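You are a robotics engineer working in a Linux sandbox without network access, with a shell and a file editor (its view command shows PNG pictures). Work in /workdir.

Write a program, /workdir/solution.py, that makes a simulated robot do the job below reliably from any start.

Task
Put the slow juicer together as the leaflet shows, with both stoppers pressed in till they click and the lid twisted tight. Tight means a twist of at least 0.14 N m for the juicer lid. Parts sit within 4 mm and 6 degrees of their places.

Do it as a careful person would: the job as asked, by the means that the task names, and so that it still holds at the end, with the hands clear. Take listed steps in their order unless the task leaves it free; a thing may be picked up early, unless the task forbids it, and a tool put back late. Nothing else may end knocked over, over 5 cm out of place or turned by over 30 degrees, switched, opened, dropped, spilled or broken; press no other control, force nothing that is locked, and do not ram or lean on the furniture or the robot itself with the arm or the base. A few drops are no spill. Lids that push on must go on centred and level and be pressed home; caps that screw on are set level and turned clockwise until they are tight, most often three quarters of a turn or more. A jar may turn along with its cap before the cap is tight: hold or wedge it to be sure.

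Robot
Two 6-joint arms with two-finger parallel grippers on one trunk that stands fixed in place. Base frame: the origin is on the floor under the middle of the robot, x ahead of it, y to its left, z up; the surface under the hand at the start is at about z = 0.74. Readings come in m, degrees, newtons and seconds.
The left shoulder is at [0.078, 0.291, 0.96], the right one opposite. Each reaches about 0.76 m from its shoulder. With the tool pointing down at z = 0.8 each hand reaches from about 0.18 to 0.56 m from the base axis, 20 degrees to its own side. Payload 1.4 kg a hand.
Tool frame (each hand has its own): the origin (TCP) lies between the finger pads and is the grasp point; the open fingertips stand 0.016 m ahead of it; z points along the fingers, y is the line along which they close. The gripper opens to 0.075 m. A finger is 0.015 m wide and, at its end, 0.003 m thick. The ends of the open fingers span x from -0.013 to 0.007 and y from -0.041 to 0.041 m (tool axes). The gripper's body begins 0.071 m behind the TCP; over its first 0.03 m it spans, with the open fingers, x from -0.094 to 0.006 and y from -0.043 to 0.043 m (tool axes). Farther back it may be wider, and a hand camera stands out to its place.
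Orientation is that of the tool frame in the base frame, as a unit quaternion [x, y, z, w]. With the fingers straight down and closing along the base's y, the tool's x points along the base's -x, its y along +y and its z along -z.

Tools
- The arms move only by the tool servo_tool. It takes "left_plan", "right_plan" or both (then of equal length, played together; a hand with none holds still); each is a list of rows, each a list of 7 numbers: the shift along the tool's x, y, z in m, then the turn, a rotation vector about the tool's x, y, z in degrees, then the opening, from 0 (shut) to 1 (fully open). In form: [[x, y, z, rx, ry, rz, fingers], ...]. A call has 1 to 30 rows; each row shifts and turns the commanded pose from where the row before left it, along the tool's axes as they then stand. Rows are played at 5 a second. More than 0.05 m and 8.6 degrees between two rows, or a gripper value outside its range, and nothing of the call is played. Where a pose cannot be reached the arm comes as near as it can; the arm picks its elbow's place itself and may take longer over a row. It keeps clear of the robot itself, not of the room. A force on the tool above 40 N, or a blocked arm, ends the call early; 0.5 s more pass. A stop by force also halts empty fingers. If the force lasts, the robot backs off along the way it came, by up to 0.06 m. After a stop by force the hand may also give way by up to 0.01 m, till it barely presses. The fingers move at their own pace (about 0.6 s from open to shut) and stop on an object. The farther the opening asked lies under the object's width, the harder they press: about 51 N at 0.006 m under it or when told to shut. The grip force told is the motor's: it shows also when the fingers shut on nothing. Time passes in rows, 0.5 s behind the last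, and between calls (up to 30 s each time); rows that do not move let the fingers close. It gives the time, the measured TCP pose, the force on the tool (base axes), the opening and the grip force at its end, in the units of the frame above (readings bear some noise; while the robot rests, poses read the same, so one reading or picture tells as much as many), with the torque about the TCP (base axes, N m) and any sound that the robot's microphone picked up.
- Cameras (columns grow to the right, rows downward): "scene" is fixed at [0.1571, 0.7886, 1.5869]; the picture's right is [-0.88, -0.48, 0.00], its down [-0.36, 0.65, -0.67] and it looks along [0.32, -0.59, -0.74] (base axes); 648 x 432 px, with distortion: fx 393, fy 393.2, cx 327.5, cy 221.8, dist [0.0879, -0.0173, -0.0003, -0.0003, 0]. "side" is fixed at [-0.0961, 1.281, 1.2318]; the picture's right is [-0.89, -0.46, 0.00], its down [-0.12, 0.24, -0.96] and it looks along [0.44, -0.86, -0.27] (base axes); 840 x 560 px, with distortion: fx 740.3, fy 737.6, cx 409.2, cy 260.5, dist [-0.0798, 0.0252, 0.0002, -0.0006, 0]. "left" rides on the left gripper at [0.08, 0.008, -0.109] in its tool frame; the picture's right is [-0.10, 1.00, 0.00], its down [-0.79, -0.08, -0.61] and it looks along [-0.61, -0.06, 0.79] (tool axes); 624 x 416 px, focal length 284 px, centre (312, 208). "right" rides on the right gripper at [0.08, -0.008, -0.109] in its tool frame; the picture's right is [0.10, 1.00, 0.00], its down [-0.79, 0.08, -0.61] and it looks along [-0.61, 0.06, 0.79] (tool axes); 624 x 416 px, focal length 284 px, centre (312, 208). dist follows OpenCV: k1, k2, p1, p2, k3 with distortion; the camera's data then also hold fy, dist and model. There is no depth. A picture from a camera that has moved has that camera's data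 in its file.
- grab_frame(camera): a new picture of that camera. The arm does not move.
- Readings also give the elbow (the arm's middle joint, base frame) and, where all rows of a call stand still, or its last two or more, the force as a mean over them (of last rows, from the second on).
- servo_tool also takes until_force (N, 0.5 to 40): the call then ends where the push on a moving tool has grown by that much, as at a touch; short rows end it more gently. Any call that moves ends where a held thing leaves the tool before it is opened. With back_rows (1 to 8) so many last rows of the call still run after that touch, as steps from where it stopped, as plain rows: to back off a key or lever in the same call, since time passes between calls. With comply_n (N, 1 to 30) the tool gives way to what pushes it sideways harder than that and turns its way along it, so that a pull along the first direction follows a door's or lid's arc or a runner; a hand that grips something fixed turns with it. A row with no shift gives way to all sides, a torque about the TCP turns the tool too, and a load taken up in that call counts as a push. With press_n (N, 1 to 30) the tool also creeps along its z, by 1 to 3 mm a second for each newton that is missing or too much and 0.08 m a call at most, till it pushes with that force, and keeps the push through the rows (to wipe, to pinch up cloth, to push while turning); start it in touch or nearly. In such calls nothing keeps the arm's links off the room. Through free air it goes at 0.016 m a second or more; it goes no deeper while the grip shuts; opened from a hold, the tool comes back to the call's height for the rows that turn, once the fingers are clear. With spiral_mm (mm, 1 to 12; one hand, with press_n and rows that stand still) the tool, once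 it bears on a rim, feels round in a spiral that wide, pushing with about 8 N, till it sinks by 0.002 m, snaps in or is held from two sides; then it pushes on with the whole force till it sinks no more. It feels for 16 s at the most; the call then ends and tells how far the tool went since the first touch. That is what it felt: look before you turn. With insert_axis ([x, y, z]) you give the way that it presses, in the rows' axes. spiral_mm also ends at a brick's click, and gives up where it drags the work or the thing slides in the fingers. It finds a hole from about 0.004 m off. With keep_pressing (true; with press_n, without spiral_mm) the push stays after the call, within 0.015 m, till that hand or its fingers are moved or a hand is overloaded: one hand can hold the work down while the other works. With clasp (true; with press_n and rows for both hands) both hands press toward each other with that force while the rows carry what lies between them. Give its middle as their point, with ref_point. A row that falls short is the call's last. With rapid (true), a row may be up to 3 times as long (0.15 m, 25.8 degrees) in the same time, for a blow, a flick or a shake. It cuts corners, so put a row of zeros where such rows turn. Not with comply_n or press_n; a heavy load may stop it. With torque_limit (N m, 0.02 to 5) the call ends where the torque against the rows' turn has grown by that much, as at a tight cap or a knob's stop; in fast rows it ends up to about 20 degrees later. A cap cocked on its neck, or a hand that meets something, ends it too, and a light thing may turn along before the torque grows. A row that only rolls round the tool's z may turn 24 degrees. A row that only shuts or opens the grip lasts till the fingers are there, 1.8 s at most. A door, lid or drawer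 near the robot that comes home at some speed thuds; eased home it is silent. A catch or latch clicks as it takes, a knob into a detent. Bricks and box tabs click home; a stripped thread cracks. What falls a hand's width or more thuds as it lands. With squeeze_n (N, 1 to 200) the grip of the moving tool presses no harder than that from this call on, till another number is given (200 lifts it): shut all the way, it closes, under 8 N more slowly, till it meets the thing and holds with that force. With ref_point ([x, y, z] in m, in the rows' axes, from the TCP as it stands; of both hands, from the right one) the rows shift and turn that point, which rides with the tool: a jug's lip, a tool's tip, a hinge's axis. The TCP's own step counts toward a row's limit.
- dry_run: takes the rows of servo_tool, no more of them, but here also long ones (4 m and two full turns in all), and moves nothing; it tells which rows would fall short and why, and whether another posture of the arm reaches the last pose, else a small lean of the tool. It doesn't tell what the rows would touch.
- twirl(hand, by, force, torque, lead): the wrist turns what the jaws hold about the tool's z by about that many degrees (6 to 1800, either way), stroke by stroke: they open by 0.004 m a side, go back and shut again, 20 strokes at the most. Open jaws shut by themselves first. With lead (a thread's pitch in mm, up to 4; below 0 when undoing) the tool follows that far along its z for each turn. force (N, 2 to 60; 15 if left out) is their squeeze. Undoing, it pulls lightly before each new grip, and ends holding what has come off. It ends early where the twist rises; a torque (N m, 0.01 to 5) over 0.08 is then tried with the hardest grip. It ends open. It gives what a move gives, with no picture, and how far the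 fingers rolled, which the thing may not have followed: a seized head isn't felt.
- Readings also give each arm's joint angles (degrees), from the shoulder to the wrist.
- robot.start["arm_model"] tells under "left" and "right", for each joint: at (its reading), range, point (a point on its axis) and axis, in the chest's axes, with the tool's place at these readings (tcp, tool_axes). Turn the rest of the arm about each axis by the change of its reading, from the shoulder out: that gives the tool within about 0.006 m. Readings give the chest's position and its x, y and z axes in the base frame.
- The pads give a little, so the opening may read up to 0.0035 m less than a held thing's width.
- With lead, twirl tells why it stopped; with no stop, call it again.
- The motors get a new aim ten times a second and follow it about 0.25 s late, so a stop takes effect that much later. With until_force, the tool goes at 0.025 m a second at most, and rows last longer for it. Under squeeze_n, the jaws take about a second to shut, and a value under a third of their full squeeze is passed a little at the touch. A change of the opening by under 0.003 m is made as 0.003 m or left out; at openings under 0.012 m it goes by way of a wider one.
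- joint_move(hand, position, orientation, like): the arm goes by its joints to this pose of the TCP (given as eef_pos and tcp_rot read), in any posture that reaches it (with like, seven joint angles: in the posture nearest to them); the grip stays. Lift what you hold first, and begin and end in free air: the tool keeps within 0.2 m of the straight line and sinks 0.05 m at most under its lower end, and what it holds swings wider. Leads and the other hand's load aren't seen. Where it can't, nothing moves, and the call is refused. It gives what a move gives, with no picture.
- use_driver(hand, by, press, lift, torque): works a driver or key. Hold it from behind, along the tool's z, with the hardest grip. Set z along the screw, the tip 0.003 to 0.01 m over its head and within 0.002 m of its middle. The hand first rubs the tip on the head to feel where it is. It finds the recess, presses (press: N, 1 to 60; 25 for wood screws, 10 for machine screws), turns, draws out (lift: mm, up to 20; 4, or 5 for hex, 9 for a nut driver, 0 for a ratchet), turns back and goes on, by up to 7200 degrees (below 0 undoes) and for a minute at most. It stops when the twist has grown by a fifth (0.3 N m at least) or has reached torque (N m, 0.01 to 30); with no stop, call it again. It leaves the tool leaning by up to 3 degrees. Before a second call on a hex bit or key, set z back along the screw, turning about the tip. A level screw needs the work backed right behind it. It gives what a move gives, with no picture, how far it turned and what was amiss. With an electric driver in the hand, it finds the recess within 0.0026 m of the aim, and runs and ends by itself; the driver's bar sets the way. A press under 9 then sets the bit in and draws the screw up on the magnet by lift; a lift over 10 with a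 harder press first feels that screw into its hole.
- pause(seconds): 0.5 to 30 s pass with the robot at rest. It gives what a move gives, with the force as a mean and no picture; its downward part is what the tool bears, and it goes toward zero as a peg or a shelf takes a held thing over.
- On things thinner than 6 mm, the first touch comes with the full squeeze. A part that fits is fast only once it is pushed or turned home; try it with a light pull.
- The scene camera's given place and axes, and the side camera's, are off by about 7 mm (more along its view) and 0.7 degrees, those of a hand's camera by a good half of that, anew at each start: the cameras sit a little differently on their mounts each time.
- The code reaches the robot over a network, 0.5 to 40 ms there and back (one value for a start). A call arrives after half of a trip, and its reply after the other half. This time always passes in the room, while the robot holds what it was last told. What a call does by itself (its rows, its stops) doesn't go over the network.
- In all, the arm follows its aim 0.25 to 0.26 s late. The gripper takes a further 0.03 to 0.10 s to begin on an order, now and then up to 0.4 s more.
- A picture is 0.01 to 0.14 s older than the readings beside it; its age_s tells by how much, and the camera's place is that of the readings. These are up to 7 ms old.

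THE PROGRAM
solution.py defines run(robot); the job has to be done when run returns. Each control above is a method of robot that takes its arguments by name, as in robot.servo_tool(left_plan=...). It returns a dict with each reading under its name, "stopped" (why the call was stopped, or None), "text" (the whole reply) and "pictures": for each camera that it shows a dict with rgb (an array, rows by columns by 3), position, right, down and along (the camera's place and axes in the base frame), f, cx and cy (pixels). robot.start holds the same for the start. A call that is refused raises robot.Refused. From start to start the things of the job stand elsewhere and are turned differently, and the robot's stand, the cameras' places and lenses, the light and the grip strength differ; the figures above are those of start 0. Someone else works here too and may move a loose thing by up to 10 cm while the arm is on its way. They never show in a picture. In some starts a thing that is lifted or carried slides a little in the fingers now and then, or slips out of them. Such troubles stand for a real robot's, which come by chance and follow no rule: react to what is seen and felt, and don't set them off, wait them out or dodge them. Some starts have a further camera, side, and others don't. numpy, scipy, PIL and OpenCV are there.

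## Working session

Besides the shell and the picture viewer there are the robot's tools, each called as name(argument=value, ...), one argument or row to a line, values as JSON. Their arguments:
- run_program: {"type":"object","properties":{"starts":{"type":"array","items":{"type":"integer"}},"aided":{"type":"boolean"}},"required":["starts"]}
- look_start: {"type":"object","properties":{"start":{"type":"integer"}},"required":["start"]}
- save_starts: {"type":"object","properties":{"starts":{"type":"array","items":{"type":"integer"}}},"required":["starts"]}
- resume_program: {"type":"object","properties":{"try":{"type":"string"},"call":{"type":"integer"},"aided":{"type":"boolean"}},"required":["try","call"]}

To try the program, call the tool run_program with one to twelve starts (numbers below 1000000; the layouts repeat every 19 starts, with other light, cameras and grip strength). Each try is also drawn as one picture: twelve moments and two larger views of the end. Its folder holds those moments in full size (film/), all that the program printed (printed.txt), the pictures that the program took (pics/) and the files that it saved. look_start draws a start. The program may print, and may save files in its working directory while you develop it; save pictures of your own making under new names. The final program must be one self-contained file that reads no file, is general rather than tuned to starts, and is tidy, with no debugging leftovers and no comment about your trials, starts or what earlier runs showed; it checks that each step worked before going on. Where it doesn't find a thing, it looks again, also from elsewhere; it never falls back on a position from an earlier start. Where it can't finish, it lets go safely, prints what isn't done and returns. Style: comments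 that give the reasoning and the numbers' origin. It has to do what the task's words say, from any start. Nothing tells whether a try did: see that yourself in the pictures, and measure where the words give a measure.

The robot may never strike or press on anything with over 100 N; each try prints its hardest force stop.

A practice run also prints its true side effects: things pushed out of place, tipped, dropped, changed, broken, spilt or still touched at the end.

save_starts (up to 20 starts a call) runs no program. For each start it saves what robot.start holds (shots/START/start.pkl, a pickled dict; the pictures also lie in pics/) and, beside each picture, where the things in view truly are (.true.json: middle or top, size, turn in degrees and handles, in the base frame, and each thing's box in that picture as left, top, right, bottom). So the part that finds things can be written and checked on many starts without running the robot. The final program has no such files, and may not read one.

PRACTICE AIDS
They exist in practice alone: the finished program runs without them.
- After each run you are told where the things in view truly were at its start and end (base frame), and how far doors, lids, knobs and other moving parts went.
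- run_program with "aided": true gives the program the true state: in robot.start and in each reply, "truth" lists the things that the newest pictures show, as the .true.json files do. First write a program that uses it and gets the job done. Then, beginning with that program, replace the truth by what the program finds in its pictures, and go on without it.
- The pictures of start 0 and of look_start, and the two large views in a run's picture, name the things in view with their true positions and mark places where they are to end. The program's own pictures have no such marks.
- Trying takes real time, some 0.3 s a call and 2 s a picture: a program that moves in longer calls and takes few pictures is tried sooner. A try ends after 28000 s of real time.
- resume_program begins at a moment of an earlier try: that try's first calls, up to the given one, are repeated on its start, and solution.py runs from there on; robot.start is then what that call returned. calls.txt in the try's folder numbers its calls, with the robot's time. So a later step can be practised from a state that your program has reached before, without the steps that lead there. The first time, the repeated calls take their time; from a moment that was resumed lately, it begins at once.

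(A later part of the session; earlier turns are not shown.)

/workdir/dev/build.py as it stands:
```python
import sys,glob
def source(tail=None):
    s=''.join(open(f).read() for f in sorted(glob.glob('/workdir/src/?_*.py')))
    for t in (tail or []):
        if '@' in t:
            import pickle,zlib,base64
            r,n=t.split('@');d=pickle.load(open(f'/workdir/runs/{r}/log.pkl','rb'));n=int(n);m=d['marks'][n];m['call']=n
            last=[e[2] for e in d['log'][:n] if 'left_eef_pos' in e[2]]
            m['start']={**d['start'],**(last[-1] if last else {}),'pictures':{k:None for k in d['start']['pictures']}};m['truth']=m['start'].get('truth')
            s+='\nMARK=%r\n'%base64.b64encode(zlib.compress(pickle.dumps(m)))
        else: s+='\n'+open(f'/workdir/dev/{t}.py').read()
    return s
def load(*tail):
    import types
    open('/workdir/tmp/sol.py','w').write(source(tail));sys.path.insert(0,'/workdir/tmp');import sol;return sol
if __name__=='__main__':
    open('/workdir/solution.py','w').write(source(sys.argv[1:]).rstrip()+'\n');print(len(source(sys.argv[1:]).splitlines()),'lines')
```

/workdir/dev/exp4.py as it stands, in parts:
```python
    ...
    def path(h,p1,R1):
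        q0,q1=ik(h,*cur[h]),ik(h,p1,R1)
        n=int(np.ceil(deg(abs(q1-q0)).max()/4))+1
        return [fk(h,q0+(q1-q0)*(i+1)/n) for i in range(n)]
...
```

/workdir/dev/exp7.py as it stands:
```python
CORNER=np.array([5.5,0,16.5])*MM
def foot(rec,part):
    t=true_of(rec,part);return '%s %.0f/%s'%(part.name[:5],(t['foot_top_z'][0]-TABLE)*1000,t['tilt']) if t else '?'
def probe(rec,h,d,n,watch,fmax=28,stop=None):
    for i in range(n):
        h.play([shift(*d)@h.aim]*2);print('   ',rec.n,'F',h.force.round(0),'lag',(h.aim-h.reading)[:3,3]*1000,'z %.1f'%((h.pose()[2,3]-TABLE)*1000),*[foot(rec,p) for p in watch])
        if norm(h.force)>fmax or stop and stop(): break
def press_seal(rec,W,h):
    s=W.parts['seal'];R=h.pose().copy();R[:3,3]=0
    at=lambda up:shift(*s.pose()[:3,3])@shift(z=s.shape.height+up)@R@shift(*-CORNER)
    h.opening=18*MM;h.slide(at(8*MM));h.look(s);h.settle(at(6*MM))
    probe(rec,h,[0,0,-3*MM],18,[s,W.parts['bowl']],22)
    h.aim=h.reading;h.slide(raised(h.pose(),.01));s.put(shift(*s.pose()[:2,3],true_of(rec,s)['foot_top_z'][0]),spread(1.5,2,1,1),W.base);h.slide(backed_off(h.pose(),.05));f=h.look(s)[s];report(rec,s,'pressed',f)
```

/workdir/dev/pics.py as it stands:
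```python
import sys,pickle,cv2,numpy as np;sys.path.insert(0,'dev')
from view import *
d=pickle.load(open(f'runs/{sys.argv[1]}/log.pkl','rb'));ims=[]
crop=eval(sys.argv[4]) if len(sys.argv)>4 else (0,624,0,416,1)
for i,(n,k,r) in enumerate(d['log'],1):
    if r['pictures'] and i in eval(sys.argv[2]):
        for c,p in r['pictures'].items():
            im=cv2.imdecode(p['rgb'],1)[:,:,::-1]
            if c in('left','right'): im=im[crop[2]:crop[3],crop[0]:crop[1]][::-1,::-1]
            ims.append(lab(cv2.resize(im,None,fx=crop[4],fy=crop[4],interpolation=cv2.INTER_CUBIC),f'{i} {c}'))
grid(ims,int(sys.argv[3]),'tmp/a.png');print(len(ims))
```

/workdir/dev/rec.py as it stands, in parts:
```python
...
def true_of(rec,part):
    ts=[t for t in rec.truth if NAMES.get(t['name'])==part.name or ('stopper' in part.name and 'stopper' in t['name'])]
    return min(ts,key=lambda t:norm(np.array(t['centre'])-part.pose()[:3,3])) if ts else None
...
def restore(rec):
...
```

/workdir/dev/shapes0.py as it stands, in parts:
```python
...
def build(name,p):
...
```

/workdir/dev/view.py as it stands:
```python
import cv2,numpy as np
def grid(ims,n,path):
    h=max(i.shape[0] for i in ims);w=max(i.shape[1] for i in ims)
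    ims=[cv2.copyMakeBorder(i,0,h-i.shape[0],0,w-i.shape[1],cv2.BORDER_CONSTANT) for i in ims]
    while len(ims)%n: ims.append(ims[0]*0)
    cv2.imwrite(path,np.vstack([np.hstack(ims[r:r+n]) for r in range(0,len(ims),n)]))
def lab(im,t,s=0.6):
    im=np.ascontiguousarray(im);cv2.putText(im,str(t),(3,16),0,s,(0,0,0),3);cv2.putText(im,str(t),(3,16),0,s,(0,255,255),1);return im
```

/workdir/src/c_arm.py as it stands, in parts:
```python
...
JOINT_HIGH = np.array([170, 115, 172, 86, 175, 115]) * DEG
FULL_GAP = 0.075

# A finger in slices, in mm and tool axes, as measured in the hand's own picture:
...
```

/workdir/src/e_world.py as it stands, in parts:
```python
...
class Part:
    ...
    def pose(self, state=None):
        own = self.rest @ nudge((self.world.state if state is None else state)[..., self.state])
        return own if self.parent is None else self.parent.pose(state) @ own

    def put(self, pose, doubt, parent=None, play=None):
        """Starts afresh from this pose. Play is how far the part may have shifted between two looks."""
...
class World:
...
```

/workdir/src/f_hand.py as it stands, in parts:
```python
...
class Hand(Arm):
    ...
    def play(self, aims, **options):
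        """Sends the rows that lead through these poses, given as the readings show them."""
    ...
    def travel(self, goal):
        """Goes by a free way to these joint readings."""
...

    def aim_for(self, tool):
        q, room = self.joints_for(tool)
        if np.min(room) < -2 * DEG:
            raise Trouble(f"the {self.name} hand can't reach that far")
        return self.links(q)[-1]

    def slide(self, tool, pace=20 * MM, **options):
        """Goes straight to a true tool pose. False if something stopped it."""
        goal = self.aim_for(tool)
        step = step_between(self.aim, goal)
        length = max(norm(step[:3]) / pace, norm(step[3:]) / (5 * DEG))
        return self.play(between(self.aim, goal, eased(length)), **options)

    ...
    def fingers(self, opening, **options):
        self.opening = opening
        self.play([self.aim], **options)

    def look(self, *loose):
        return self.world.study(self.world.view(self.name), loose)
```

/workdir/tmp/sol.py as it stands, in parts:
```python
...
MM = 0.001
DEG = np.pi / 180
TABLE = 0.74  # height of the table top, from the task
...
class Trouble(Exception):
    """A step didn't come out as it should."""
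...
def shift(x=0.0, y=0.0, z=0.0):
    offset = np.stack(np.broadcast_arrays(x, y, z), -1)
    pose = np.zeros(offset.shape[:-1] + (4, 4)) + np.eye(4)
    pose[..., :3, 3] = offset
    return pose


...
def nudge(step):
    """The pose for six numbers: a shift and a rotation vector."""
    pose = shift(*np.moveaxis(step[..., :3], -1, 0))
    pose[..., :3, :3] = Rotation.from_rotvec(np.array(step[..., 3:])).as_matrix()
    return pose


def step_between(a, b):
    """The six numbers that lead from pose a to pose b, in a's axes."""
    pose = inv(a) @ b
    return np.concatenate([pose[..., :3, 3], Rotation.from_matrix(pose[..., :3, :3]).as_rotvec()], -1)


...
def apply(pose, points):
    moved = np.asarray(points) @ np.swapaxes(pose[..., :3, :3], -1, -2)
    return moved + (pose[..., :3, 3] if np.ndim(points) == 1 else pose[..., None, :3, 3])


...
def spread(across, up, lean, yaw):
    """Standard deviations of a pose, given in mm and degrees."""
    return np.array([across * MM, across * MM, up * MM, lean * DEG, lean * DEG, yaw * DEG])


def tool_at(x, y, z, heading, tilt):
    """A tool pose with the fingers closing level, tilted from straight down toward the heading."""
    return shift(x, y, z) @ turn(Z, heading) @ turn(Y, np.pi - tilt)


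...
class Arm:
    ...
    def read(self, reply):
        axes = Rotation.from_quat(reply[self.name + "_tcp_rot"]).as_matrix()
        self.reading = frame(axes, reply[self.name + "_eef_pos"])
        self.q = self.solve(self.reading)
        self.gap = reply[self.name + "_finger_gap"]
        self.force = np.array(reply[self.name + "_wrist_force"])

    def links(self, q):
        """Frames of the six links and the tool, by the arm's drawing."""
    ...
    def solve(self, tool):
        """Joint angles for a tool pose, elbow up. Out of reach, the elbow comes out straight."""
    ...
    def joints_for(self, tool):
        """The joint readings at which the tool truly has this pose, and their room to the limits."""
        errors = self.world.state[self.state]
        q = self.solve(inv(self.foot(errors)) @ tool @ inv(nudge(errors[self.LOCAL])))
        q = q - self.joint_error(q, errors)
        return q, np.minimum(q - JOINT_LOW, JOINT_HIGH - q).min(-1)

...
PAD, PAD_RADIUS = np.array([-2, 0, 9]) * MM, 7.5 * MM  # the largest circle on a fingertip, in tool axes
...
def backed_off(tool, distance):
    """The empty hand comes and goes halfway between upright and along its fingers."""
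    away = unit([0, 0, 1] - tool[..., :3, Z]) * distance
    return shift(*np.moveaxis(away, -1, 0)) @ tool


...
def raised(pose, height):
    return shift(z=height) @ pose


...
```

resume_program(
  try="009_start7",
  call=138,
  aided=true,
)

```text
start 7: the program ran to its end; ended at 236 s after 53 calls; force stops 0; side effects: none; picture: runs/010_start7/film.png
truly, at the start (base frame, m): juicer base middle [0.555, 0.076, 0.818], turned -99.0 degrees; juice cup middle [0.385, -0.375, 0.783], turned -148.0 degrees; pulp cup middle [0.379, 0.2, 0.783], turned 104.0 degrees; cup sieve middle [0.389, 0.096, 0.752], turned 16.0 degrees; juicer bowl middle [0.597, 0.425, 0.769], turned -113.0 degrees; shaft seal middle [0.431, 0.009, 0.744], turned 71.0 degrees; wiper cage middle [0.363, 0.328, 0.773], turned -107.0 degrees; juicing screen middle [0.372, 0.502, 0.779], turned -151.0 degrees; auger middle [0.409, -0.091, 0.784], turned 83.0 degrees; hopper middle [0.592, -0.372, 0.762], turned -36.0 degrees; pusher middle [0.445, -0.255, 0.788], turned -8.0 degrees; spout stopper middle [0.316, 0.024, 0.75], turned -146.0 degrees; spout stopper middle [0.301, 0.12, 0.75], turned -37.0 degrees; juicer lid middle [0.599, -0.185, 0.792], turned -78.0 degrees
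truly, at the end (base frame, m): juicer base middle [0.555, 0.076, 0.818], turned -99.0 degrees; juice cup middle [0.539, -0.02, 0.795], turned -89.0 degrees; pulp cup middle [0.57, 0.173, 0.795], turned 72.0 degrees; cup sieve middle [0.538, -0.02, 0.836], turned -8.0 degrees; juicer bowl middle [0.555, 0.077, 0.894], turned -99.0 degrees; shaft seal middle [0.554, 0.077, 0.888], turned 96.0 degrees; wiper cage middle [0.363, 0.328, 0.773], turned -107.0 degrees; juicing screen middle [0.372, 0.502, 0.779], turned -151.0 degrees; auger middle [0.409, -0.091, 0.784], turned 83.0 degrees; hopper middle [0.592, -0.372, 0.762], turned -36.0 degrees; pusher middle [0.445, -0.255, 0.788], turned -8.0 degrees; spout stopper middle [0.316, 0.024, 0.75], turned -146.0 degrees; spout stopper middle [0.301, 0.12, 0.75], turned -37.0 degrees; juicer lid middle [0.599, -0.185, 0.792], turned -78.0 degrees; juicer leaflet middle [0.836, -0.134, 0.873], turned -94.0 degrees
3.2 -11.5] z 156.7 seal 138/31 bowl 125/0
    155 F [ 2. -0.  5.] lag [-13.5   3.4 -12.9] z 155.1 seal 138/31 bowl 125/0
    156 F [ 3. -1.  5.] lag [-14.7   4.1 -13.8] z 153.0 seal 138/31 bowl 125/0
    157 F [ 2. -1.  5.] lag [-15.9   3.7 -14.7] z 150.8 seal 138/31 bowl 125/0
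    158 F [1. 0. 7.] lag [-16.4   3.9 -15.9] z 149.0 seal 138/31 bowl 125/0
    159 F [1. 1. 6.] lag [-18.    4.6 -16.4] z 146.5 seal 138/31 bowl 125/0
    160 F [2. 0. 8.] lag [-19.1   5.  -17. ] z 144.1 seal 138/31 bowl 125/0
pressed   [163] est-seat [ 1.4  0.1 14.6] lean 0.6 err [ 2.6 -0.9 -2.1] true foot 141 tilt 11 yaw 96.0 q 0.37 n 43 jar 13
== cage left tilt 35 cost 2.5 call 163
lifted    [172] err [-25.2  10.4  50.9] true foot 0 tilt 0 yaw -107.0 q 0.10 n 541 jar -1 gap 0.0 F [-1. -0. -1.]
      shift in hand [0. 0. 0. 0. 0. 0.]
over      [174] est-seat [-12.8   5.4  57.1] lean 4.7 err [ 182.7 -247.4  185.2] true foot 0 tilt 0 yaw -107.0 q 0.15 n 542 jar -1
entry     [176] est-seat [-15.5   5.4  45.8] lean 5.2 err [ 180.2 -247.4  173.8] true foot 0 tilt 0 yaw -107.0 q 0.14 n 495 jar -1 gap 0.0 F [-6.  2. -2.]
down      [178] est-seat [-23.6   8.1 -15.6] lean 5.7 err [ 172.2 -244.7  112.4] true foot 0 tilt 0 yaw -107.0 q 0.06 n 456 jar -1 gap 0.0 F [ 1.  0. -0.]
left      [181] est-seat [-23.5   7.5 -15.2] lean 5.5 err [ 172.3 -245.2  112.8] true foot 0 tilt 0 yaw -107.0 q 0.09 n 358 jar -1
== screen left tilt 35 cost 1.7 call 181
lifted    [190] err [-24.   10.7  54.9] true foot 0 tilt 0 yaw -151.0 q 0.08 n 235 jar -1 gap 0.0 F [ 1.  0. -2.]
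      shift in hand [-0.  0.  0.  0. -0.  0.]
   [191]  {'left hand out of reach, approached as far as the arm can': "row 20 (row 20: the arm can't take that pose from this posture; short by 0.006 m and 1.0 degrees)"}
nt call last):
  File "solution.py", line 1221, in run
    try: body(rec,box)
         ~~~~^^^^^^^^^
  File "solution.py", line 1246, in run
    part,c=one(rec,W,n);bring(rec,part,c);mark(rec,W);lower(rec,part,c,-8 if n=='auger' else -1);h=c.hand
                        ~~~~~^^^^^^^^^^^^
  File "solution.py", line 1197, in bring
    h.travel(h.joints_for(tool_for(part,c,(S.over+15)*MM))[0]);f=h.look(part)[part];report(rec,part,'over',f)
    ~~~~~~~~^^^^^^^^^^^^^^^^^^^^^^^^^^^^^^^^^^^^^^^^^^^^^^^^^^
  File "solution.py", line 973, in travel
    raise Trouble(f"the {self.name} hand was stopped on its way: {self.reply['stopped']}")
<run_path>.Trouble: the left hand was stopped on its way: None

calls 191 pics 14 real 77 cpu 4
```

```bash
cd /workdir && head -24 runs/010_start7/printed.txt | cut -c1-200; python3 dev/pics.py 010_start7 "range(138,166)" 2 "(190,430,100,280,2.6)"; python3 - <<'E'
import pickle
d=pickle.load(open('/workdir/runs/010_start7/log.pkl','rb'))
for i in range(138,144):
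    n,k,r=d['log'][i];print(i+1,n,str(k)[:300],r.get('left_eef_pos'),r.get('left_finger_gap'),r.get('time'))
d=pickle.load(open('/workdir/runs/009_start7/log.pkl','rb'))
for i in range(133,138):
    n,k,r=d['log'][i];print(i+1,n,r.get('left_eef_pos'),r.get('left_finger_gap'),r.get('time'))
print(d['marks'][138]['arms']['left'])
E
```

```text
    143 F [ 3. -2.  1.] lag [ 1.6 -1.4  0.4] z 178.1 seal 152/1 bowl 125/0
    144 F [ 2. -2.  3.] lag [ 0.9 -0.7 -2.1] z 177.6 seal 152/1 bowl 125/0
    145 F [-4.  2.  3.] lag [ 1.  -0.8 -3.9] z 176.4 seal 152/0 bowl 125/0
    146 F [1. 0. 8.] lag [ 0.7 -0.8 -5.8] z 175.3 seal 150/4 bowl 125/0
    147 F [ 0. -0.  8.] lag [-0.4 -0.9 -7.4] z 173.8 seal 145/16 bowl 125/0
    148 F [ 0. -0.  3.] lag [-7.   2.2 -7.8] z 171.1 seal 144/19 bowl 125/0
    149 F [2. 1. 4.] lag [-8.2  2.8 -8.9] z 169.2 seal 143/23 bowl 125/0
    150 F [2. 1. 4.] lag [-9.1  3.  -9.8] z 167.1 seal 142/28 bowl 125/0
    151 F [ 2. -1.  2.] lag [-9.7  2.7 -9. ] z 163.3 seal 138/30 bowl 125/0
    152 F [ 1. -1.  4.] lag [-10.5   2.7 -10.3] z 161.6 seal 138/30 bowl 125/0
    153 F [ 2. -0.  5.] lag [-11.6   3.  -11. ] z 159.2 seal 138/30 bowl 125/0
    154 F [ 3. -2.  4.] lag [-12.7   3.2 -11.5] z 156.7 seal 138/31 bowl 125/0
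    155 F [ 2. -0.  5.] lag [-13.5   3.4 -12.9] z 155.1 seal 138/31 bowl 125/0
    156 F [ 3. -1.  5.] lag [-14.7   4.1 -13.8] z 153.0 seal 138/31 bowl 125/0
    157 F [ 2. -1.  5.] lag [-15.9   3.7 -14.7] z 150.8 seal 138/31 bowl 125/0
    158 F [1. 0. 7.] lag [-16.4   3.9 -15.9] z 149.0 seal 138/31 bowl 125/0
    159 F [1. 1. 6.] lag [-18.    4.6 -16.4] z 146.5 seal 138/31 bowl 125/0
    160 F [2. 0. 8.] lag [-19.1   5.  -17. ] z 144.1 seal 138/31 bowl 125/0
pressed   [163] est-seat [ 1.4  0.1 14.6] lean 0.6 err [ 2.6 -0.9 -2.1] true foot 141 tilt 11 yaw 96.0 q 0.37 n 43 jar 13
== cage left tilt 35 cost 2.5 call 163
lifted    [172] err [-25.2  10.4  50.9] true foot 0 tilt 0 yaw -107.0 q 0.10 n 541 jar -1 gap 0.0 F [-1. -0. -1.]
      shift in hand [0. 0. 0. 0. 0. 0.]
over      [174] est-seat [-12.8   5.4  57.1] lean 4.7 err [ 182.7 -247.4  185.2] true foot 0 tilt 0 yaw -107.0 q 0.15 n 542 jar -1
entry     [176] est-seat [-15.5   5.4  45.8] lean 5.2 err [ 180.2 -247.4  173.8] true foot 0 tilt 0 yaw -107.0 q 0.14 n 495 jar -1 gap 0.0 F [-6.  2. -2.]
3
139 servo_tool {'left_plan': [[0.0003958633947108714, 9.440903763859032e-05, 0.00535995504694553, -0.06596703755275173, 0.06625427451966899, -0.0014402993846648526, 0.24000000000000005], [0.0009463238507364524, 0.00021431522641164602, 0.013018392043254834, -0.16020566262811048, 0.1609032381191987, -0.0034978699341 [0.5514, 0.0749, 0.9285] 0.0184 175.4
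140 grab_frame {'camera': 'left'} None None None
141 servo_tool {'left_plan': [[0.0007384597717547958, 0.001059094740398614, 0.0026163355825542522, -4.104142407989187e-16, 1.384758850876092e-15, 1.0180615661736068e-16, 0.24000000000000005]]} [0.5515, 0.0759, 0.926] 0.0184 176.4
142 servo_tool {'left_plan': [[-0.00013235125892729904, 0.0003033565582543224, 0.0011237043659132473, -4.104142407989187e-16, 1.384758850876092e-15, 1.0180615661736068e-16, 0.24000000000000005]]} [0.5526, 0.0767, 0.9248] 0.0184 177.1
143 servo_tool {'left_plan': [[0.0014722897126566714, 9.092830455056933e-05, 0.00261229689075293, -4.104142407989187e-16, 1.384758850876092e-15, 1.0180615661736068e-16, 0.24000000000000005], [-2.220446049250313e-16, -1.3877787807814457e-17, -1.1102230246251565e-16, -4.104142407989187e-16, 1.384758850876092e-15, 1. [0.5523, 0.0766, 0.92] 0.0184 178.1
144 servo_tool {'left_plan': [[0.0014722897126564494, 9.092830455055545e-05, 0.0026122968907527078, -4.104142407989187e-16, 1.384758850876092e-15, 1.0180615661736068e-16, 0.24000000000000005], [0.0, 0.0, 0.0, -4.104142407989187e-16, 1.384758850876092e-15, 1.0180615661736068e-16, 0.24000000000000005]]} [0.553, 0.0759, 0.9195] 0.0184 179.0
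134 servo_tool [0.5495, 0.0753, 0.9119] 0.0263 170.4
135 grab_frame None None None
136 servo_tool [0.5493, 0.0746, 0.912] 0.0374 172.4
137 servo_tool [0.5363, 0.0783, 0.9595] 0.0374 174.0
138 grab_frame None None None
{'aim': array([[-0.86123434,  0.13978764,  0.48860498,  0.53668652],
       [ 0.10301863,  0.98948689, -0.10150296,  0.076975  ],
       [-0.49765708, -0.03708242, -0.86658082,  0.96024417],
       [ 0.        ,  0.        ,  0.        ,  1.        ]]), 'opening': np.float64(0.0378), 'q_seen': array([0.45222131, 0.73519948, 0.9364898 , 0.97082052, 1.69832249,
       0.29135854]), 'load': None}
```

View /workdir/tmp/a.png

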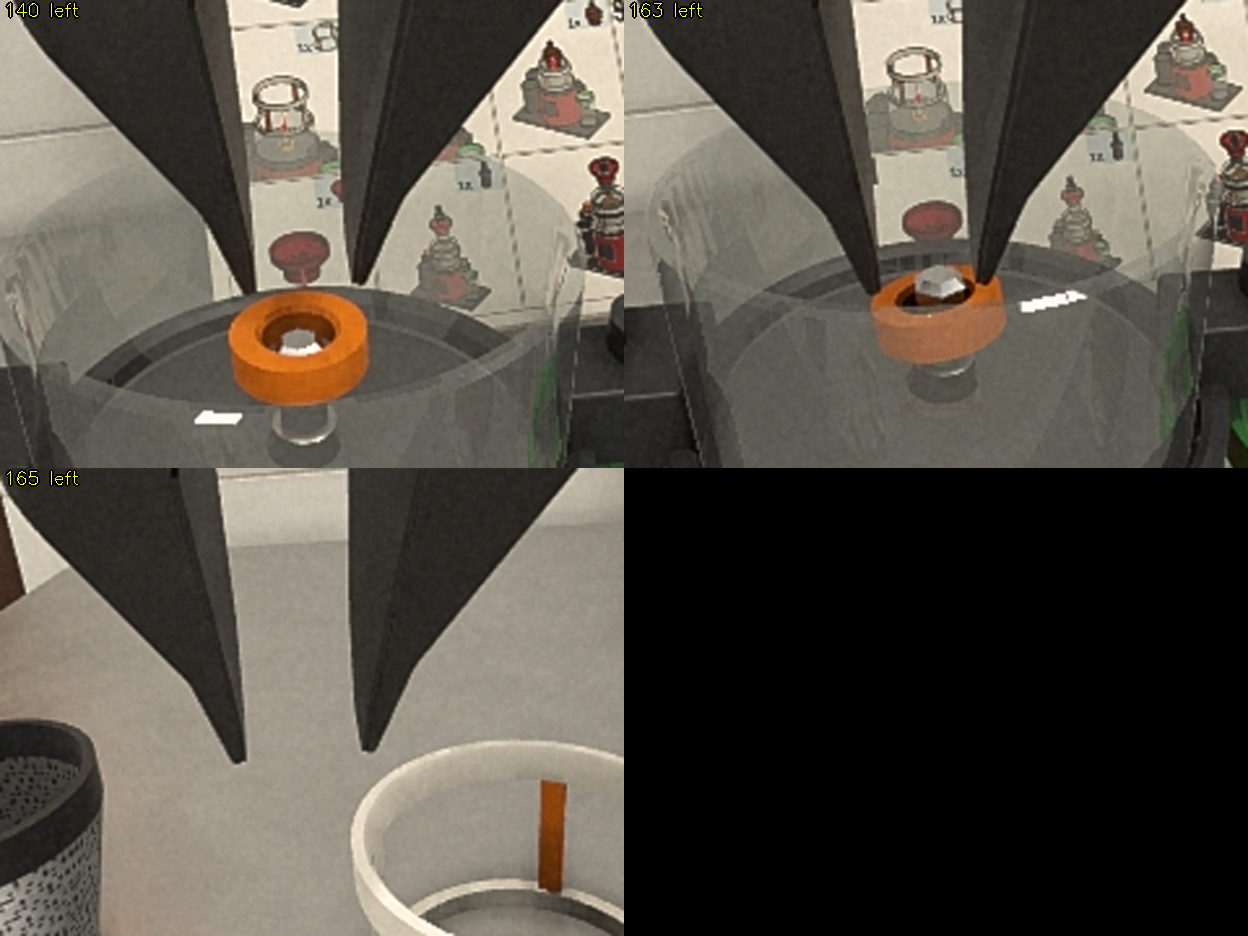

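```bash
cd /workdir && cat > dev/t5.py <<'E'
import sys,pickle;sys.path.insert(0,'dev');import build
S=build.load('aid');globals().update({k:getattr(S,k) for k in dir(S) if not k.startswith('__')})
import numpy as np
np.set_printoptions(precision=2,suppress=True,linewidth=200)
class R: pass
rows=[]
for run,first,aim0 in (('009_start7',0,None),('009_start11',0,None),('010_start7',138,('009_start7',138))):
    d=pickle.load(open(f'runs/{run}/log.pkl','rb'));r=R();r.start=d['start'];W=World(r)
    if aim0:
        m=pickle.load(open(f'runs/{aim0[0]}/log.pkl','rb'))['marks'][aim0[1]]
        for a in W.arms: a.aim=m['arms'][a.name]['aim']
    for i,(n,k,rep) in enumerate(d['log'],1):
        if n!='servo_tool': continue
        for a in W.arms:
            if a.name+'_plan' in k:
                for row in k[a.name+'_plan']: a.aim=a.aim@nudge(np.array(row[:6])*[1,1,1,DEG,DEG,DEG])
                a.read(rep)
                if rep['stopped'] or any('out of reach' in x for x in rep): a.aim=a.reading;continue
                dq=a.q-a.solve(a.aim)
                T=a.links(a.q+1e-6*np.eye(7,6,-1))[-1];J=step_between(T[0],T[1:])/1e-6
                w=np.r_[T[0][:3,:3].T@a.force,T[0][:3,:3].T@np.array(rep[a.name+'_ft_torque'])]
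                rows.append(np.r_[dq/DEG,J@w,i,first])
A=np.array(rows)
for j in range(6):
    x,y=A[:,j],A[:,6+j];k=x@y/(x@x)
    print(j,'K Nm/deg %.3f'%k,'Nm/rad %.1f'%(k/DEG),'resid %.3f'%np.std(y-k*x),'rms dq %.2f'%np.sqrt(np.mean(x*x)),'mean %.2f'%x.mean(),'p95 %.2f'%np.percentile(abs(x),95),'corr %.2f'%np.corrcoef(x,y)[0,1])
print(A[(A[:,13]==138)&(A[:,12]<161)][:,:13])
print(A[(A[:,13]==0)&(A[:,12]>226)&(A[:,12]<237)][:8,:13])
E
timeout 300 python3 dev/t5.py
```

```text
0 K Nm/deg 0.160 Nm/rad 9.2 resid 0.262 rms dq 0.13 mean -0.03 p95 0.29 corr 0.05
1 K Nm/deg 0.329 Nm/rad 18.9 resid 1.138 rms dq 0.59 mean -0.09 p95 1.31 corr 0.14
2 K Nm/deg 0.277 Nm/rad 15.9 resid 1.019 rms dq 0.70 mean -0.25 p95 1.37 corr 0.19
3 K Nm/deg 0.113 Nm/rad 6.5 resid 0.619 rms dq 1.09 mean 0.34 p95 2.25 corr 0.17
4 K Nm/deg 0.036 Nm/rad 2.1 resid 0.098 rms dq 0.30 mean 0.11 p95 0.59 corr 0.09
5 K Nm/deg 0.033 Nm/rad 1.9 resid 0.048 rms dq 0.26 mean -0.01 p95 0.54 corr 0.18
[[ -0.02   0.38  -1.16   1.33   0.08   0.24  -0.41   0.73   1.58   1.42   0.19  -0.13 139.  ]
 [  0.02   0.39  -1.28   1.61   0.17   0.28  -0.1   -0.26  -0.37  -0.26   0.02   0.01 141.  ]
 [ -0.06   0.41  -1.26   1.55   0.13   0.21   0.01   1.15   1.63   1.23   0.    -0.06 142.  ]
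 [ -0.01   0.49  -1.03   1.39   0.22   0.24   0.13  -0.45  -0.87  -0.73  -0.04   0.06 143.  ]
 [  0.02   0.45  -1.44   1.58   0.24   0.36   0.49  -1.72  -1.49  -0.74  -0.14   0.09 144.  ]
 [ -0.01   0.21  -1.39   1.61   0.13   0.23   0.11  -1.57  -0.11   0.79  -0.01  -0.08 145.  ]
 [  0.04   0.08  -1.52   1.72   0.36   0.33  -0.42  -4.24  -2.76  -0.7    0.17  -0.02 146.  ]
 [  0.02  -0.07  -1.51   1.52   0.47   0.25   0.15  -4.12  -2.62  -0.6    0.03   0.06 147.  ]
 [ -0.01   0.04  -1.24  -0.57   0.37   0.22   0.13  -1.58  -1.12  -0.36  -0.04  -0.01 148.  ]
 [  0.    -0.04  -1.23  -0.89   0.39   0.19  -0.83  -2.29  -1.68  -0.64   0.29  -0.05 149.  ]
 [ -0.01   0.09  -1.62  -0.73   0.45   0.28  -0.7   -2.03  -1.58  -0.67   0.22  -0.03 150.  ]
 [ -0.     0.    -1.22  -1.21   0.63   0.22   0.06  -1.51  -1.52  -0.9   -0.01   0.08 151.  ]
 [ -0.02   0.03  -1.51  -1.08   0.7    0.28   0.31  -2.17  -1.77  -0.79  -0.01   0.06 152.  ]
 [ -0.    -0.06  -1.38  -1.46   0.82   0.23  -0.29  -2.71  -2.18  -0.94   0.13   0.   153.  ]
 [ -0.03  -0.17  -1.18  -1.91   0.82   0.18   0.33  -2.39  -2.17  -1.09  -0.04   0.1  154.  ]
 [ -0.05  -0.3   -1.18  -2.07   0.78   0.14  -0.38  -2.67  -2.13  -0.91   0.2   -0.02 155.  ]
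 [  0.    -0.31  -1.23  -2.34   0.96   0.23  -0.05  -3.07  -2.6   -1.17   0.07   0.03 156.  ]
 [ -0.09  -0.51  -0.94  -2.82   0.92   0.12   0.03  -3.    -2.49  -1.09   0.06   0.04 157.  ]
 [ -0.08  -0.52  -1.15  -2.7    0.96   0.11  -0.51  -3.87  -2.65  -0.82   0.24  -0.01 158.  ]
 [ -0.08  -0.47  -1.22  -3.07   0.98   0.07  -0.56  -3.35  -2.29  -0.72   0.24  -0.04 159.  ]
 [ -0.08  -0.58  -1.01  -3.55   1.02   0.13  -0.71  -4.54  -3.27  -1.19   0.32  -0.05 160.  ]]
[[ -0.02  -0.03  -0.08   0.12  -0.01  -0.02  -0.48  -1.21  -0.62  -0.06   0.13   0.01 228.  ]
 [ -0.06  -0.19  -0.08   0.15  -0.13  -0.02   0.45  -2.04  -0.87   0.08  -0.18   0.07 229.  ]
 [ -0.1   -0.27  -0.3    0.45  -0.15  -0.05  -0.    -3.47  -2.11  -0.45  -0.01  -0.01 230.  ]
 [ -0.02  -0.3   -0.08   0.26  -0.11   0.01  -0.62  -3.46  -2.08  -0.4    0.18  -0.03 231.  ]
 [ -0.04  -0.57   0.1    0.09  -0.1   -0.02   0.23  -4.33  -2.67  -0.55  -0.11   0.03 232.  ]
 [ -0.09  -0.64  -0.15   0.42  -0.13  -0.06  -0.04  -4.21  -1.99   0.05   0.    -0.02 233.  ]
 [ -0.11  -0.73   0.01   0.22   0.01  -0.02   0.17  -5.59  -3.1   -0.35  -0.16   0.02 234.  ]
 [ -0.05  -0.8   -0.25   0.55   0.05   0.03  -0.2   -5.27  -2.49   0.09  -0.01   0.03 235.  ]]
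```

```bash
cd /workdir && cat > dev/t5.py <<'E'
import sys,pickle;sys.path.insert(0,'dev');import build
S=build.load('aid');globals().update({k:getattr(S,k) for k in dir(S) if not k.startswith('__')})
import numpy as np
np.set_printoptions(precision=2,suppress=True,linewidth=200)
class R: pass
rows=[]
for run,first,aim0 in (('009_start7',0,None),('009_start11',1,None),('010_start7',138,('009_start7',138))):
    d=pickle.load(open(f'runs/{run}/log.pkl','rb'));r=R();r.start=d['start'];W=World(r);last={}
    if aim0:
        m=pickle.load(open(f'runs/{aim0[0]}/log.pkl','rb'))['marks'][aim0[1]]
        for a in W.arms: a.aim=m['arms'][a.name]['aim']
    for i,(n,k,rep) in enumerate(d['log'],1):
        if n!='servo_tool': continue
        for a in W.arms:
            if a.name+'_plan' in k:
                for row in k[a.name+'_plan']: a.aim=a.aim@nudge(np.array(row[:6])*[1,1,1,DEG,DEG,DEG])
                a.read(rep)
                if rep['stopped'] or any('out of reach' in x for x in rep): a.aim=a.reading;last.pop(a,0);continue
                dq=a.q-a.solve(a.aim)
                T=a.links(a.q+1e-6*np.eye(7,6,-1))[-1];J=step_between(T[0],T[1:])/1e-6
                Rm=T[0][:3,:3];J=np.c_[J[:,:3]@Rm.T,J[:,3:]@Rm.T]
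                M=inv(J)*dq;w=np.r_[a.force,rep[a.name+'_ft_torque']]
                if a in last and norm(last[a][2]-a.q)<3*DEG: rows.append((M-last[a][0],w-last[a][1],first,i))
                last[a]=(M,w,a.q)
for sel in (0,1,138):
    M=np.array([r[0] for r in rows if r[2]==sel]);w=np.array([r[1] for r in rows if r[2]==sel])
    for nm,s in (('F',slice(0,3)),('T',slice(3,6))):
        A,b=M[:,s].reshape(-1,6),w[:,s].ravel();k=np.linalg.lstsq(A,b,rcond=None)[0];print(sel,len(M),nm,k,'rms %.2f -> %.2f'%(b.std(),(b-A@k).std()))
E
timeout 300 python3 dev/t5.py
```

```text
0 64 F [-52.1   76.12 -40.59  77.74 -78.1   65.79] rms 2.69 -> 2.53
0 64 T [-3.21  2.11 -2.19  2.06 -4.94  4.83] rms 0.04 -> 0.04
1 37 F [-22.02 144.46 -79.3   60.03  37.54   2.27] rms 2.69 -> 2.44
1 37 T [-14.54   5.91  -1.34   0.21   4.25   1.41] rms 0.04 -> 0.03
138 24 F [-174.6    13.52   -8.24   18.74   50.41   74.07] rms 2.36 -> 2.30
138 24 T [-19.11   1.38   0.1    0.72  -1.82   2.42] rms 0.04 -> 0.04
```

```bash
cd /workdir && cat > dev/run7.py <<'E'
@guarded
def run(rec,box):
    W=restore(rec);P=W.parts;h=W.arms[0];s=P['seal']
    h.play([shift(-1.5*MM,0,-3*MM)@h.aim]*2);print(foot(rec,s),true_of(rec,s)['centre'],true_of(rec,W.base)['centre'])
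    h.fingers(.036);print(foot(rec,s),true_of(rec,s)['centre']);h.load=None
    rec.pause(seconds=1);print(foot(rec,s),true_of(rec,s));s.put(s.pose(),spread(1,5,1,1),W.base);h.look(s)
    h.slide(backed_off(h.pose(),.05));h.opening=0
    out=[]
    for x,y,a,t in ((.38,.12,-20,10),(.5,.3,0,35),(.62,.42,10,55)):
        T=tool_at(x,y,TABLE+.004,a*DEG,t*DEG)@shift(*-CORNER)
        h.travel(h.joints_for(raised(T,.03))[0]);h.slide(T);a0=h.aim
        for d in [(0,0,-4*k) for k in range(1,7)]+[(dx,dy,-20) for dx,dy in ((-6,0),(-12,0),(-18,0),(-12,0),(-6,5),(-6,10),(-6,0),(-6,-5),(-6,-10),(-6,0))]+[(0,0,-8),(0,0,0)]:
            if not h.play([shift(*np.array(d)*MM)@a0]*2): break
            out.append((h.aim,h.reading,h.force,h.reply['left_ft_torque']))
        h.slide(raised(T,.04))
    pickle.dump(out,open('stiff.pkl','wb'))
E
python3 dev/build.py aid rec exp6 exp7 run7 009_start7@133; python3 - <<'E'
import json,glob
for t in json.load(open(glob.glob('/workdir/shots/7/pics/*scene*.true.json')[0]))['things']: print(t['name'],t['centre'])
E
```

```text
1258 lines
juicer base [0.555, 0.076, 0.818]
juice cup [0.385, -0.375, 0.783]
pulp cup [0.379, 0.2, 0.783]
cup sieve [0.389, 0.096, 0.752]
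juicer bowl [0.597, 0.425, 0.769]
shaft seal [0.431, 0.009, 0.744]
wiper cage [0.363, 0.328, 0.773]
juicing screen [0.372, 0.502, 0.779]
auger [0.409, -0.091, 0.784]
hopper [0.592, -0.372, 0.762]
pusher [0.445, -0.255, 0.788]
spout stopper [0.316, 0.024, 0.75]
spout stopper [0.301, 0.12, 0.75]
juicer lid [0.599, -0.185, 0.792]
```

resume_program(
  try="009_start7",
  call=133,
  aided=true,
)

```text
start 7: the program ran to its end; ended at 217 s after 42 calls; force stops 2, the hardest at 48 N; side effects: none; picture: runs/011_start7/film.png
truly, at the start (base frame, m): juicer base middle [0.555, 0.076, 0.818], turned -99.0 degrees; juice cup middle [0.385, -0.375, 0.783], turned -148.0 degrees; pulp cup middle [0.379, 0.2, 0.783], turned 104.0 degrees; cup sieve middle [0.389, 0.096, 0.752], turned 16.0 degrees; juicer bowl middle [0.597, 0.425, 0.769], turned -113.0 degrees; shaft seal middle [0.431, 0.009, 0.744], turned 71.0 degrees; wiper cage middle [0.363, 0.328, 0.773], turned -107.0 degrees; juicing screen middle [0.372, 0.502, 0.779], turned -151.0 degrees; auger middle [0.409, -0.091, 0.784], turned 83.0 degrees; hopper middle [0.592, -0.372, 0.762], turned -36.0 degrees; pusher middle [0.445, -0.255, 0.788], turned -8.0 degrees; spout stopper middle [0.316, 0.024, 0.75], turned -146.0 degrees; spout stopper middle [0.301, 0.12, 0.75], turned -37.0 degrees; juicer lid middle [0.599, -0.185, 0.792], turned -78.0 degrees
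truly, at the end (base frame, m): juicer base middle [0.555, 0.076, 0.818], turned -99.0 degrees; juice cup middle [0.539, -0.02, 0.795], turned -89.0 degrees; pulp cup middle [0.57, 0.173, 0.795], turned 72.0 degrees; cup sieve middle [0.538, -0.02, 0.836], turned -8.0 degrees; juicer bowl middle [0.556, 0.076, 0.894], turned -99.0 degrees; shaft seal middle [0.554, 0.077, 0.892], turned 79.0 degrees; wiper cage middle [0.363, 0.328, 0.773], turned -107.0 degrees; juicing screen middle [0.372, 0.502, 0.779], turned -151.0 degrees; auger middle [0.409, -0.091, 0.784], turned 83.0 degrees; hopper middle [0.592, -0.372, 0.762], turned -36.0 degrees; pusher middle [0.445, -0.255, 0.788], turned -8.0 degrees; spout stopper middle [0.316, 0.024, 0.75], turned -146.0 degrees; spout stopper middle [0.301, 0.12, 0.75], turned -37.0 degrees; juicer lid middle [0.599, -0.185, 0.792], turned -78.0 degrees
seal 157/2 [0.552, 0.077, 0.901] [0.555, 0.076, 0.818]
seal 135/48 [0.553, 0.077, 0.892]
seal 135/47 {'name': 'shaft seal', 'centre': [0.554, 0.077, 0.892], 'size': [0.028, 0.027, 0.008], 'yaw': 79.0, 'tilt': 47, 'foot_top_z': [0.875, 0.908]}
   [167] stopped in row 2 (left hand): the force on the tool passed its limit at 48 N (the readings are from after the stop); the commanded pose is now the measured one {'stops so far': '1, the hardest at 48 N', 'stopped in row 2 (left hand)': 'the force on the tool passed its limit at 48 N (the readings are from after the stop); the commanded pose is now the measured one'}
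   [168]  {'stops so far': '1, the hardest at 48 N'}
   [169]  {'stops so far': '1, the hardest at 48 N'}
   [170]  {'stops so far': '1, the hardest at 48 N'}
   [171]  {'stops so far': '1, the hardest at 48 N'}
   [172]  {'stops so far': '1, the hardest at 48 N'}
   [173]  {'stops so far': '1, the hardest at 48 N'}
   [174] stopped in row 2 (left hand): the force on the tool passed its limit at 46 N (the readings are from after the stop); the commanded pose is now the measured one {'stops so far': '2, the hardest at 48 N', 'stopped in row 2 (left hand)': 'the force on the tool passed its limit at 46 N (the readings are from after the stop); the commanded pose is now the measured one'}
   [175]  {'stops so far': '2, the hardest at 48 N'}
calls 175 pics 1 real 39 cpu 1
```

```bash
cd /workdir && python3 dev/pics.py 011_start7 "range(133,176)" 2 "(230,400,140,280,4)"; cat > dev/t6.py <<'E'
import sys,pickle;sys.path.insert(0,'dev');import build
S=build.load('aid');globals().update({k:getattr(S,k) for k in dir(S) if not k.startswith('__')})
import numpy as np
np.set_printoptions(precision=2,suppress=True,linewidth=200)
class R: pass
d=pickle.load(open('runs/009_start7/log.pkl','rb'));r=R();r.start=d['start'];W=World(r);a=W.arms[0]
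for aim,rd,F,T in pickle.load(open('runs/011_start7/stiff.pkl','rb')):
    q=a.solve(rd);dq=q-a.solve(aim)
    Tt=a.links(q+1e-6*np.eye(7,6,-1))[-1];J=step_between(Tt[0],Tt[1:])/1e-6;Rm=Tt[0][:3,:3];J=np.c_[J[:,:3]@Rm.T,J[:,3:]@Rm.T]
    print('lag',(aim-rd)[:3,3]*1000,'F',F,'dq',dq/DEG,'tau',J[:,:3]@F)
E
python3 dev/t6.py
```

```text
1
lag [ 0.1  -0.28 -1.93] F [-0.7  0.7  0.8] dq [ 0.04 -0.51  0.36 -0.13  0.18  0.14] tau [-0.1  -0.09  0.24  0.23  0.04 -0.02]
lag [ 0.6   0.22 -3.03] F [-2.1  0.4  6. ] dq [ 0.15 -0.53  0.06  0.45  0.24  0.25] tau [ 0.26 -1.69 -0.3   0.48 -0.15  0.02]
lag [ 1.    0.02 -6.03] F [-3.1  1.7 13.6] dq [ 0.1  -1.    0.01  1.03  0.07  0.1 ] tau [ 0.03 -4.04 -1.11  0.84 -0.1  -0.01]
lag [ 1.2  -0.28 -9.13] F [-2.3  1.1 22. ] dq [ 0.04 -1.37 -0.25  1.88 -0.02  0.05] tau [ 0.07 -7.17 -3.09  0.6  -0.18  0.02]
lag [  1.5   -0.78 -12.03] F [-2.   1.2 29.5] dq [-0.03 -1.82 -0.31  2.5  -0.05  0.11] tau [-0.02 -9.81 -4.55  0.55 -0.2   0.02]
lag [  4.    -2.08 -12.43] F [-3.   1.3 30.1] dq [-0.02 -1.85 -0.36  3.31 -0.07  0.01] tau [ 0.13 -9.74 -4.13  0.87 -0.27  0.02]
lag [ -1.2   -0.18 -11.33] F [ 0.4  0.8 29.2] dq [-0.04 -1.68 -0.4   1.91  0.1  -0.27] tau [ -0.33 -10.11  -5.44  -0.08  -0.04  -0.  ]
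lag [ -6.7    0.32 -11.73] F [-0.5  1.3 28.9] dq [-0.16 -1.67 -0.58  1.04  0.57 -0.46] tau [-0.32 -9.78 -5.03  0.05 -0.   -0.02]
lag [-11.5    0.42 -11.43] F [ 1.2  2.2 28. ] dq [-0.13 -1.6  -0.65  0.12  1.4  -0.67] tau [-0.91 -9.65 -5.33 -0.3   0.34 -0.1 ]
lag [ -7.8    0.32 -11.83] F [-0.9  1.3 27.9] dq [ 0.02 -1.72 -0.52  0.76  1.19 -0.35] tau [-0.25 -9.39 -4.73  0.11  0.02 -0.03]
lag [ -3.8    3.32 -12.23] F [-2.   0.2 28.4] dq [ 0.07 -1.76 -0.53  1.28 -0.16  0.21] tau [ 0.3  -9.5  -4.63  0.27 -0.35  0.06]
lag [ -2.5    6.22 -11.43] F [-0.9 -0.9 28.8] dq [ 0.08 -1.67 -0.41  0.96 -1.2   0.44] tau [ 0.45 -9.88 -5.28 -0.11 -0.51  0.12]
lag [ -2.6    0.62 -11.43] F [-1.   2.5 30.1] dq [-0.05 -1.61 -0.56  1.75  0.07 -0.28] tau [ -0.61 -10.04  -4.8    0.39   0.08  -0.05]
lag [ -2.2   -3.28 -11.43] F [-0.2  2.8 29. ] dq [-0.11 -1.66 -0.47  2.17  0.97 -0.54] tau [-0.85 -9.78 -4.78  0.32  0.27 -0.1 ]
lag [ -2.6   -7.38 -12.23] F [ 0.   4.9 28.7] dq [-0.19 -1.77 -0.5   2.72  2.02 -0.81] tau [-1.56 -9.51 -4.35  0.59  0.68 -0.21]
lag [ -2.2   -0.78 -11.83] F [ 0.   0.6 30.2] dq [ 0.09 -1.69 -0.56  2.06  0.74 -0.21] tau [ -0.19 -10.42  -5.54  -0.02  -0.06  -0.  ]
lag [-0.   -0.48 -2.83] F [-1.8  1.1  4.3] dq [ 0.01 -0.64  0.33  0.04  0.17 -0.  ] tau [-0.02 -1.08  0.05  0.5  -0.01 -0.01]
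lag [-0.   -0.68  0.47] F [-0.3 -0.2  0.4] dq [ 0.02 -0.08  0.29 -0.34  0.24 -0.  ] tau [ 0.12 -0.11 -0.01  0.04 -0.06  0.01]
lag [-0.11  0.08 -1.84] F [-0.3  0.3  1.4] dq [-0.   -0.3  -0.09  0.41  0.02  0.19] tau [-0.13 -0.52 -0.25 -0.08  0.04 -0.01]
lag [ 0.19 -0.02 -3.54] F [-3.3  0.2  7.2] dq [-0.02 -0.65 -0.02  0.69  0.01  0.17] tau [-0.08 -2.33 -0.52 -0.03  0.01 -0.  ]
lag [ 0.39 -0.42 -6.14] F [-9.7  0.3 18.3] dq [-0.08 -1.14 -0.03  1.22 -0.03  0.12] tau [-0.13 -5.63 -0.73  0.22 -0.02  0.  ]
lag [ 0.49 -0.32 -8.54] F [-16.9   0.1  29.6] dq [-0.06 -1.57 -0.13  1.86 -0.02  0.13] tau [-0.04 -8.83 -0.63  0.64 -0.1   0.02]
lag [ 2.59 -0.32 -8.74] F [-16.9  -0.2  33.4] dq [-0.12 -1.78 -0.19  2.75 -0.16  0.11] tau [  0.1  -10.27  -1.44   0.34  -0.17   0.04]
lag [0.25 0.03 0.96] F [-7.3 -1.2  8.1] dq [ 0.05  0.13  0.13 -0.34  0.13 -0.19] tau [-0.21 -2.9  -0.01 -0.16 -0.01  0.  ]
lag [-0.05 -0.27 -1.74] F [-11.1  -2.1  19. ] dq [ 0.02 -0.27  0.09  0.1   0.1  -0.21] tau [-0.17 -8.01 -2.22 -1.4  -0.09  0.02]
lag [-0.15 -0.27 -4.24] F [-16.9  -3.6  27.6] dq [ 0.03 -0.7   0.06  0.66  0.12 -0.21] tau [ -0.03 -11.43  -2.88  -1.87  -0.2    0.05]
```

View /workdir/tmp/a.png

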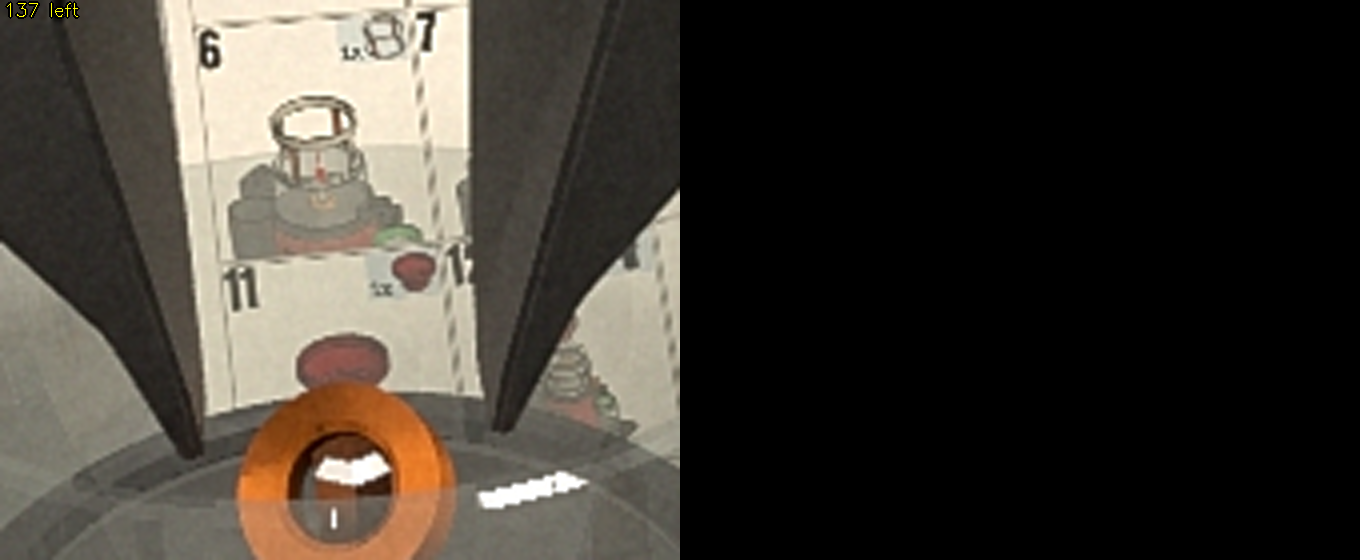

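```bash
cd /workdir && python3 - <<'E'
s=open('src/f_hand.py').read()
s=s.replace('''    def aim_for(self, tool):
        q, room = self.joints_for(tool)
        if np.min(room) < -2 * DEG:
            raise Trouble(f"the {self.name} hand can't reach that far")
        return self.links(q)[-1]
''','''    def aim_for(self, tool, push=(0, 0, 0)):
        """The aim at which the tool has this true pose while its fingertips push with that force."""
        q, room = self.joints_for(tool)
        if np.min(room) < -2 * DEG:
            raise Trouble(f"the {self.name} hand can't reach that far")
        tips = apply(self.links(q + 1e-6 * np.eye(7, 6, -1))[-1], PAD)
        return self.links(q + (tips[1:] - tips[0]) / 1e-6 @ push / STIFFNESS)[-1]
''')
s=s.replace('''    def slide(self, tool, pace=20 * MM, **options):
        """Goes straight to a true tool pose. False if something stopped it."""
        goal = self.aim_for(tool)''','''    def slide(self, tool, pace=20 * MM, push=(0, 0, 0), **options):
        """Goes straight to a true tool pose. False if something stopped it."""
        goal = self.aim_for(tool, push)''')
open('src/f_hand.py','w').write(s)
s=open('src/c_arm.py').read()
s=s.replace("FULL_GAP = 0.075\n","STIFFNESS = np.array([400, 400, 350, 18, 20, 15])  # N m per radian, from leaning on the table\nFULL_GAP = 0.075\n")
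open('src/c_arm.py','w').write(s)
E
cat >> dev/exp7.py <<'E'
def line(rec,h,tag,*watch):
    b=np.array(true_of(rec,h.world.base)['centre'])
    print('  ',tag,rec.n,'F',h.force.round(0),'gap %.1f'%(h.gap*1000),'tcp',(h.pose()[:3,3]-[*h.world.base.pose()[:2,3],TABLE])*1000,*[foot(rec,p)+str(((np.array(true_of(rec,p)['centre'])-b)[:2]*1000).round()) for p in watch])
E
cat > dev/run7.py <<'E'
@guarded
def run(rec,box):
    W=restore(rec);P=W.parts;h=W.arms[0];s=P['seal']
    T=shift(-1.0*MM,0,0)@h.pose()
    for z in (4,7,9,11): h.slide(raised(T,-z*MM),pace=3*MM);line(rec,h,'down',s)
    h.look(s)
    h.fingers(0,squeeze_n=14);line(rec,h,'squeezed',s);h.look(s)
    for z in range(12,42,3): h.slide(raised(T,-z*MM),pace=3*MM,push=(0,0,-6));line(rec,h,'push',s)
    h.look(s)
    h.slide(h.pose());h.fingers(.036);line(rec,h,'open',s);h.look(s)
E
python3 dev/build.py aid rec exp6 exp7 run7 009_start7@133
```

```text
1258 lines
```

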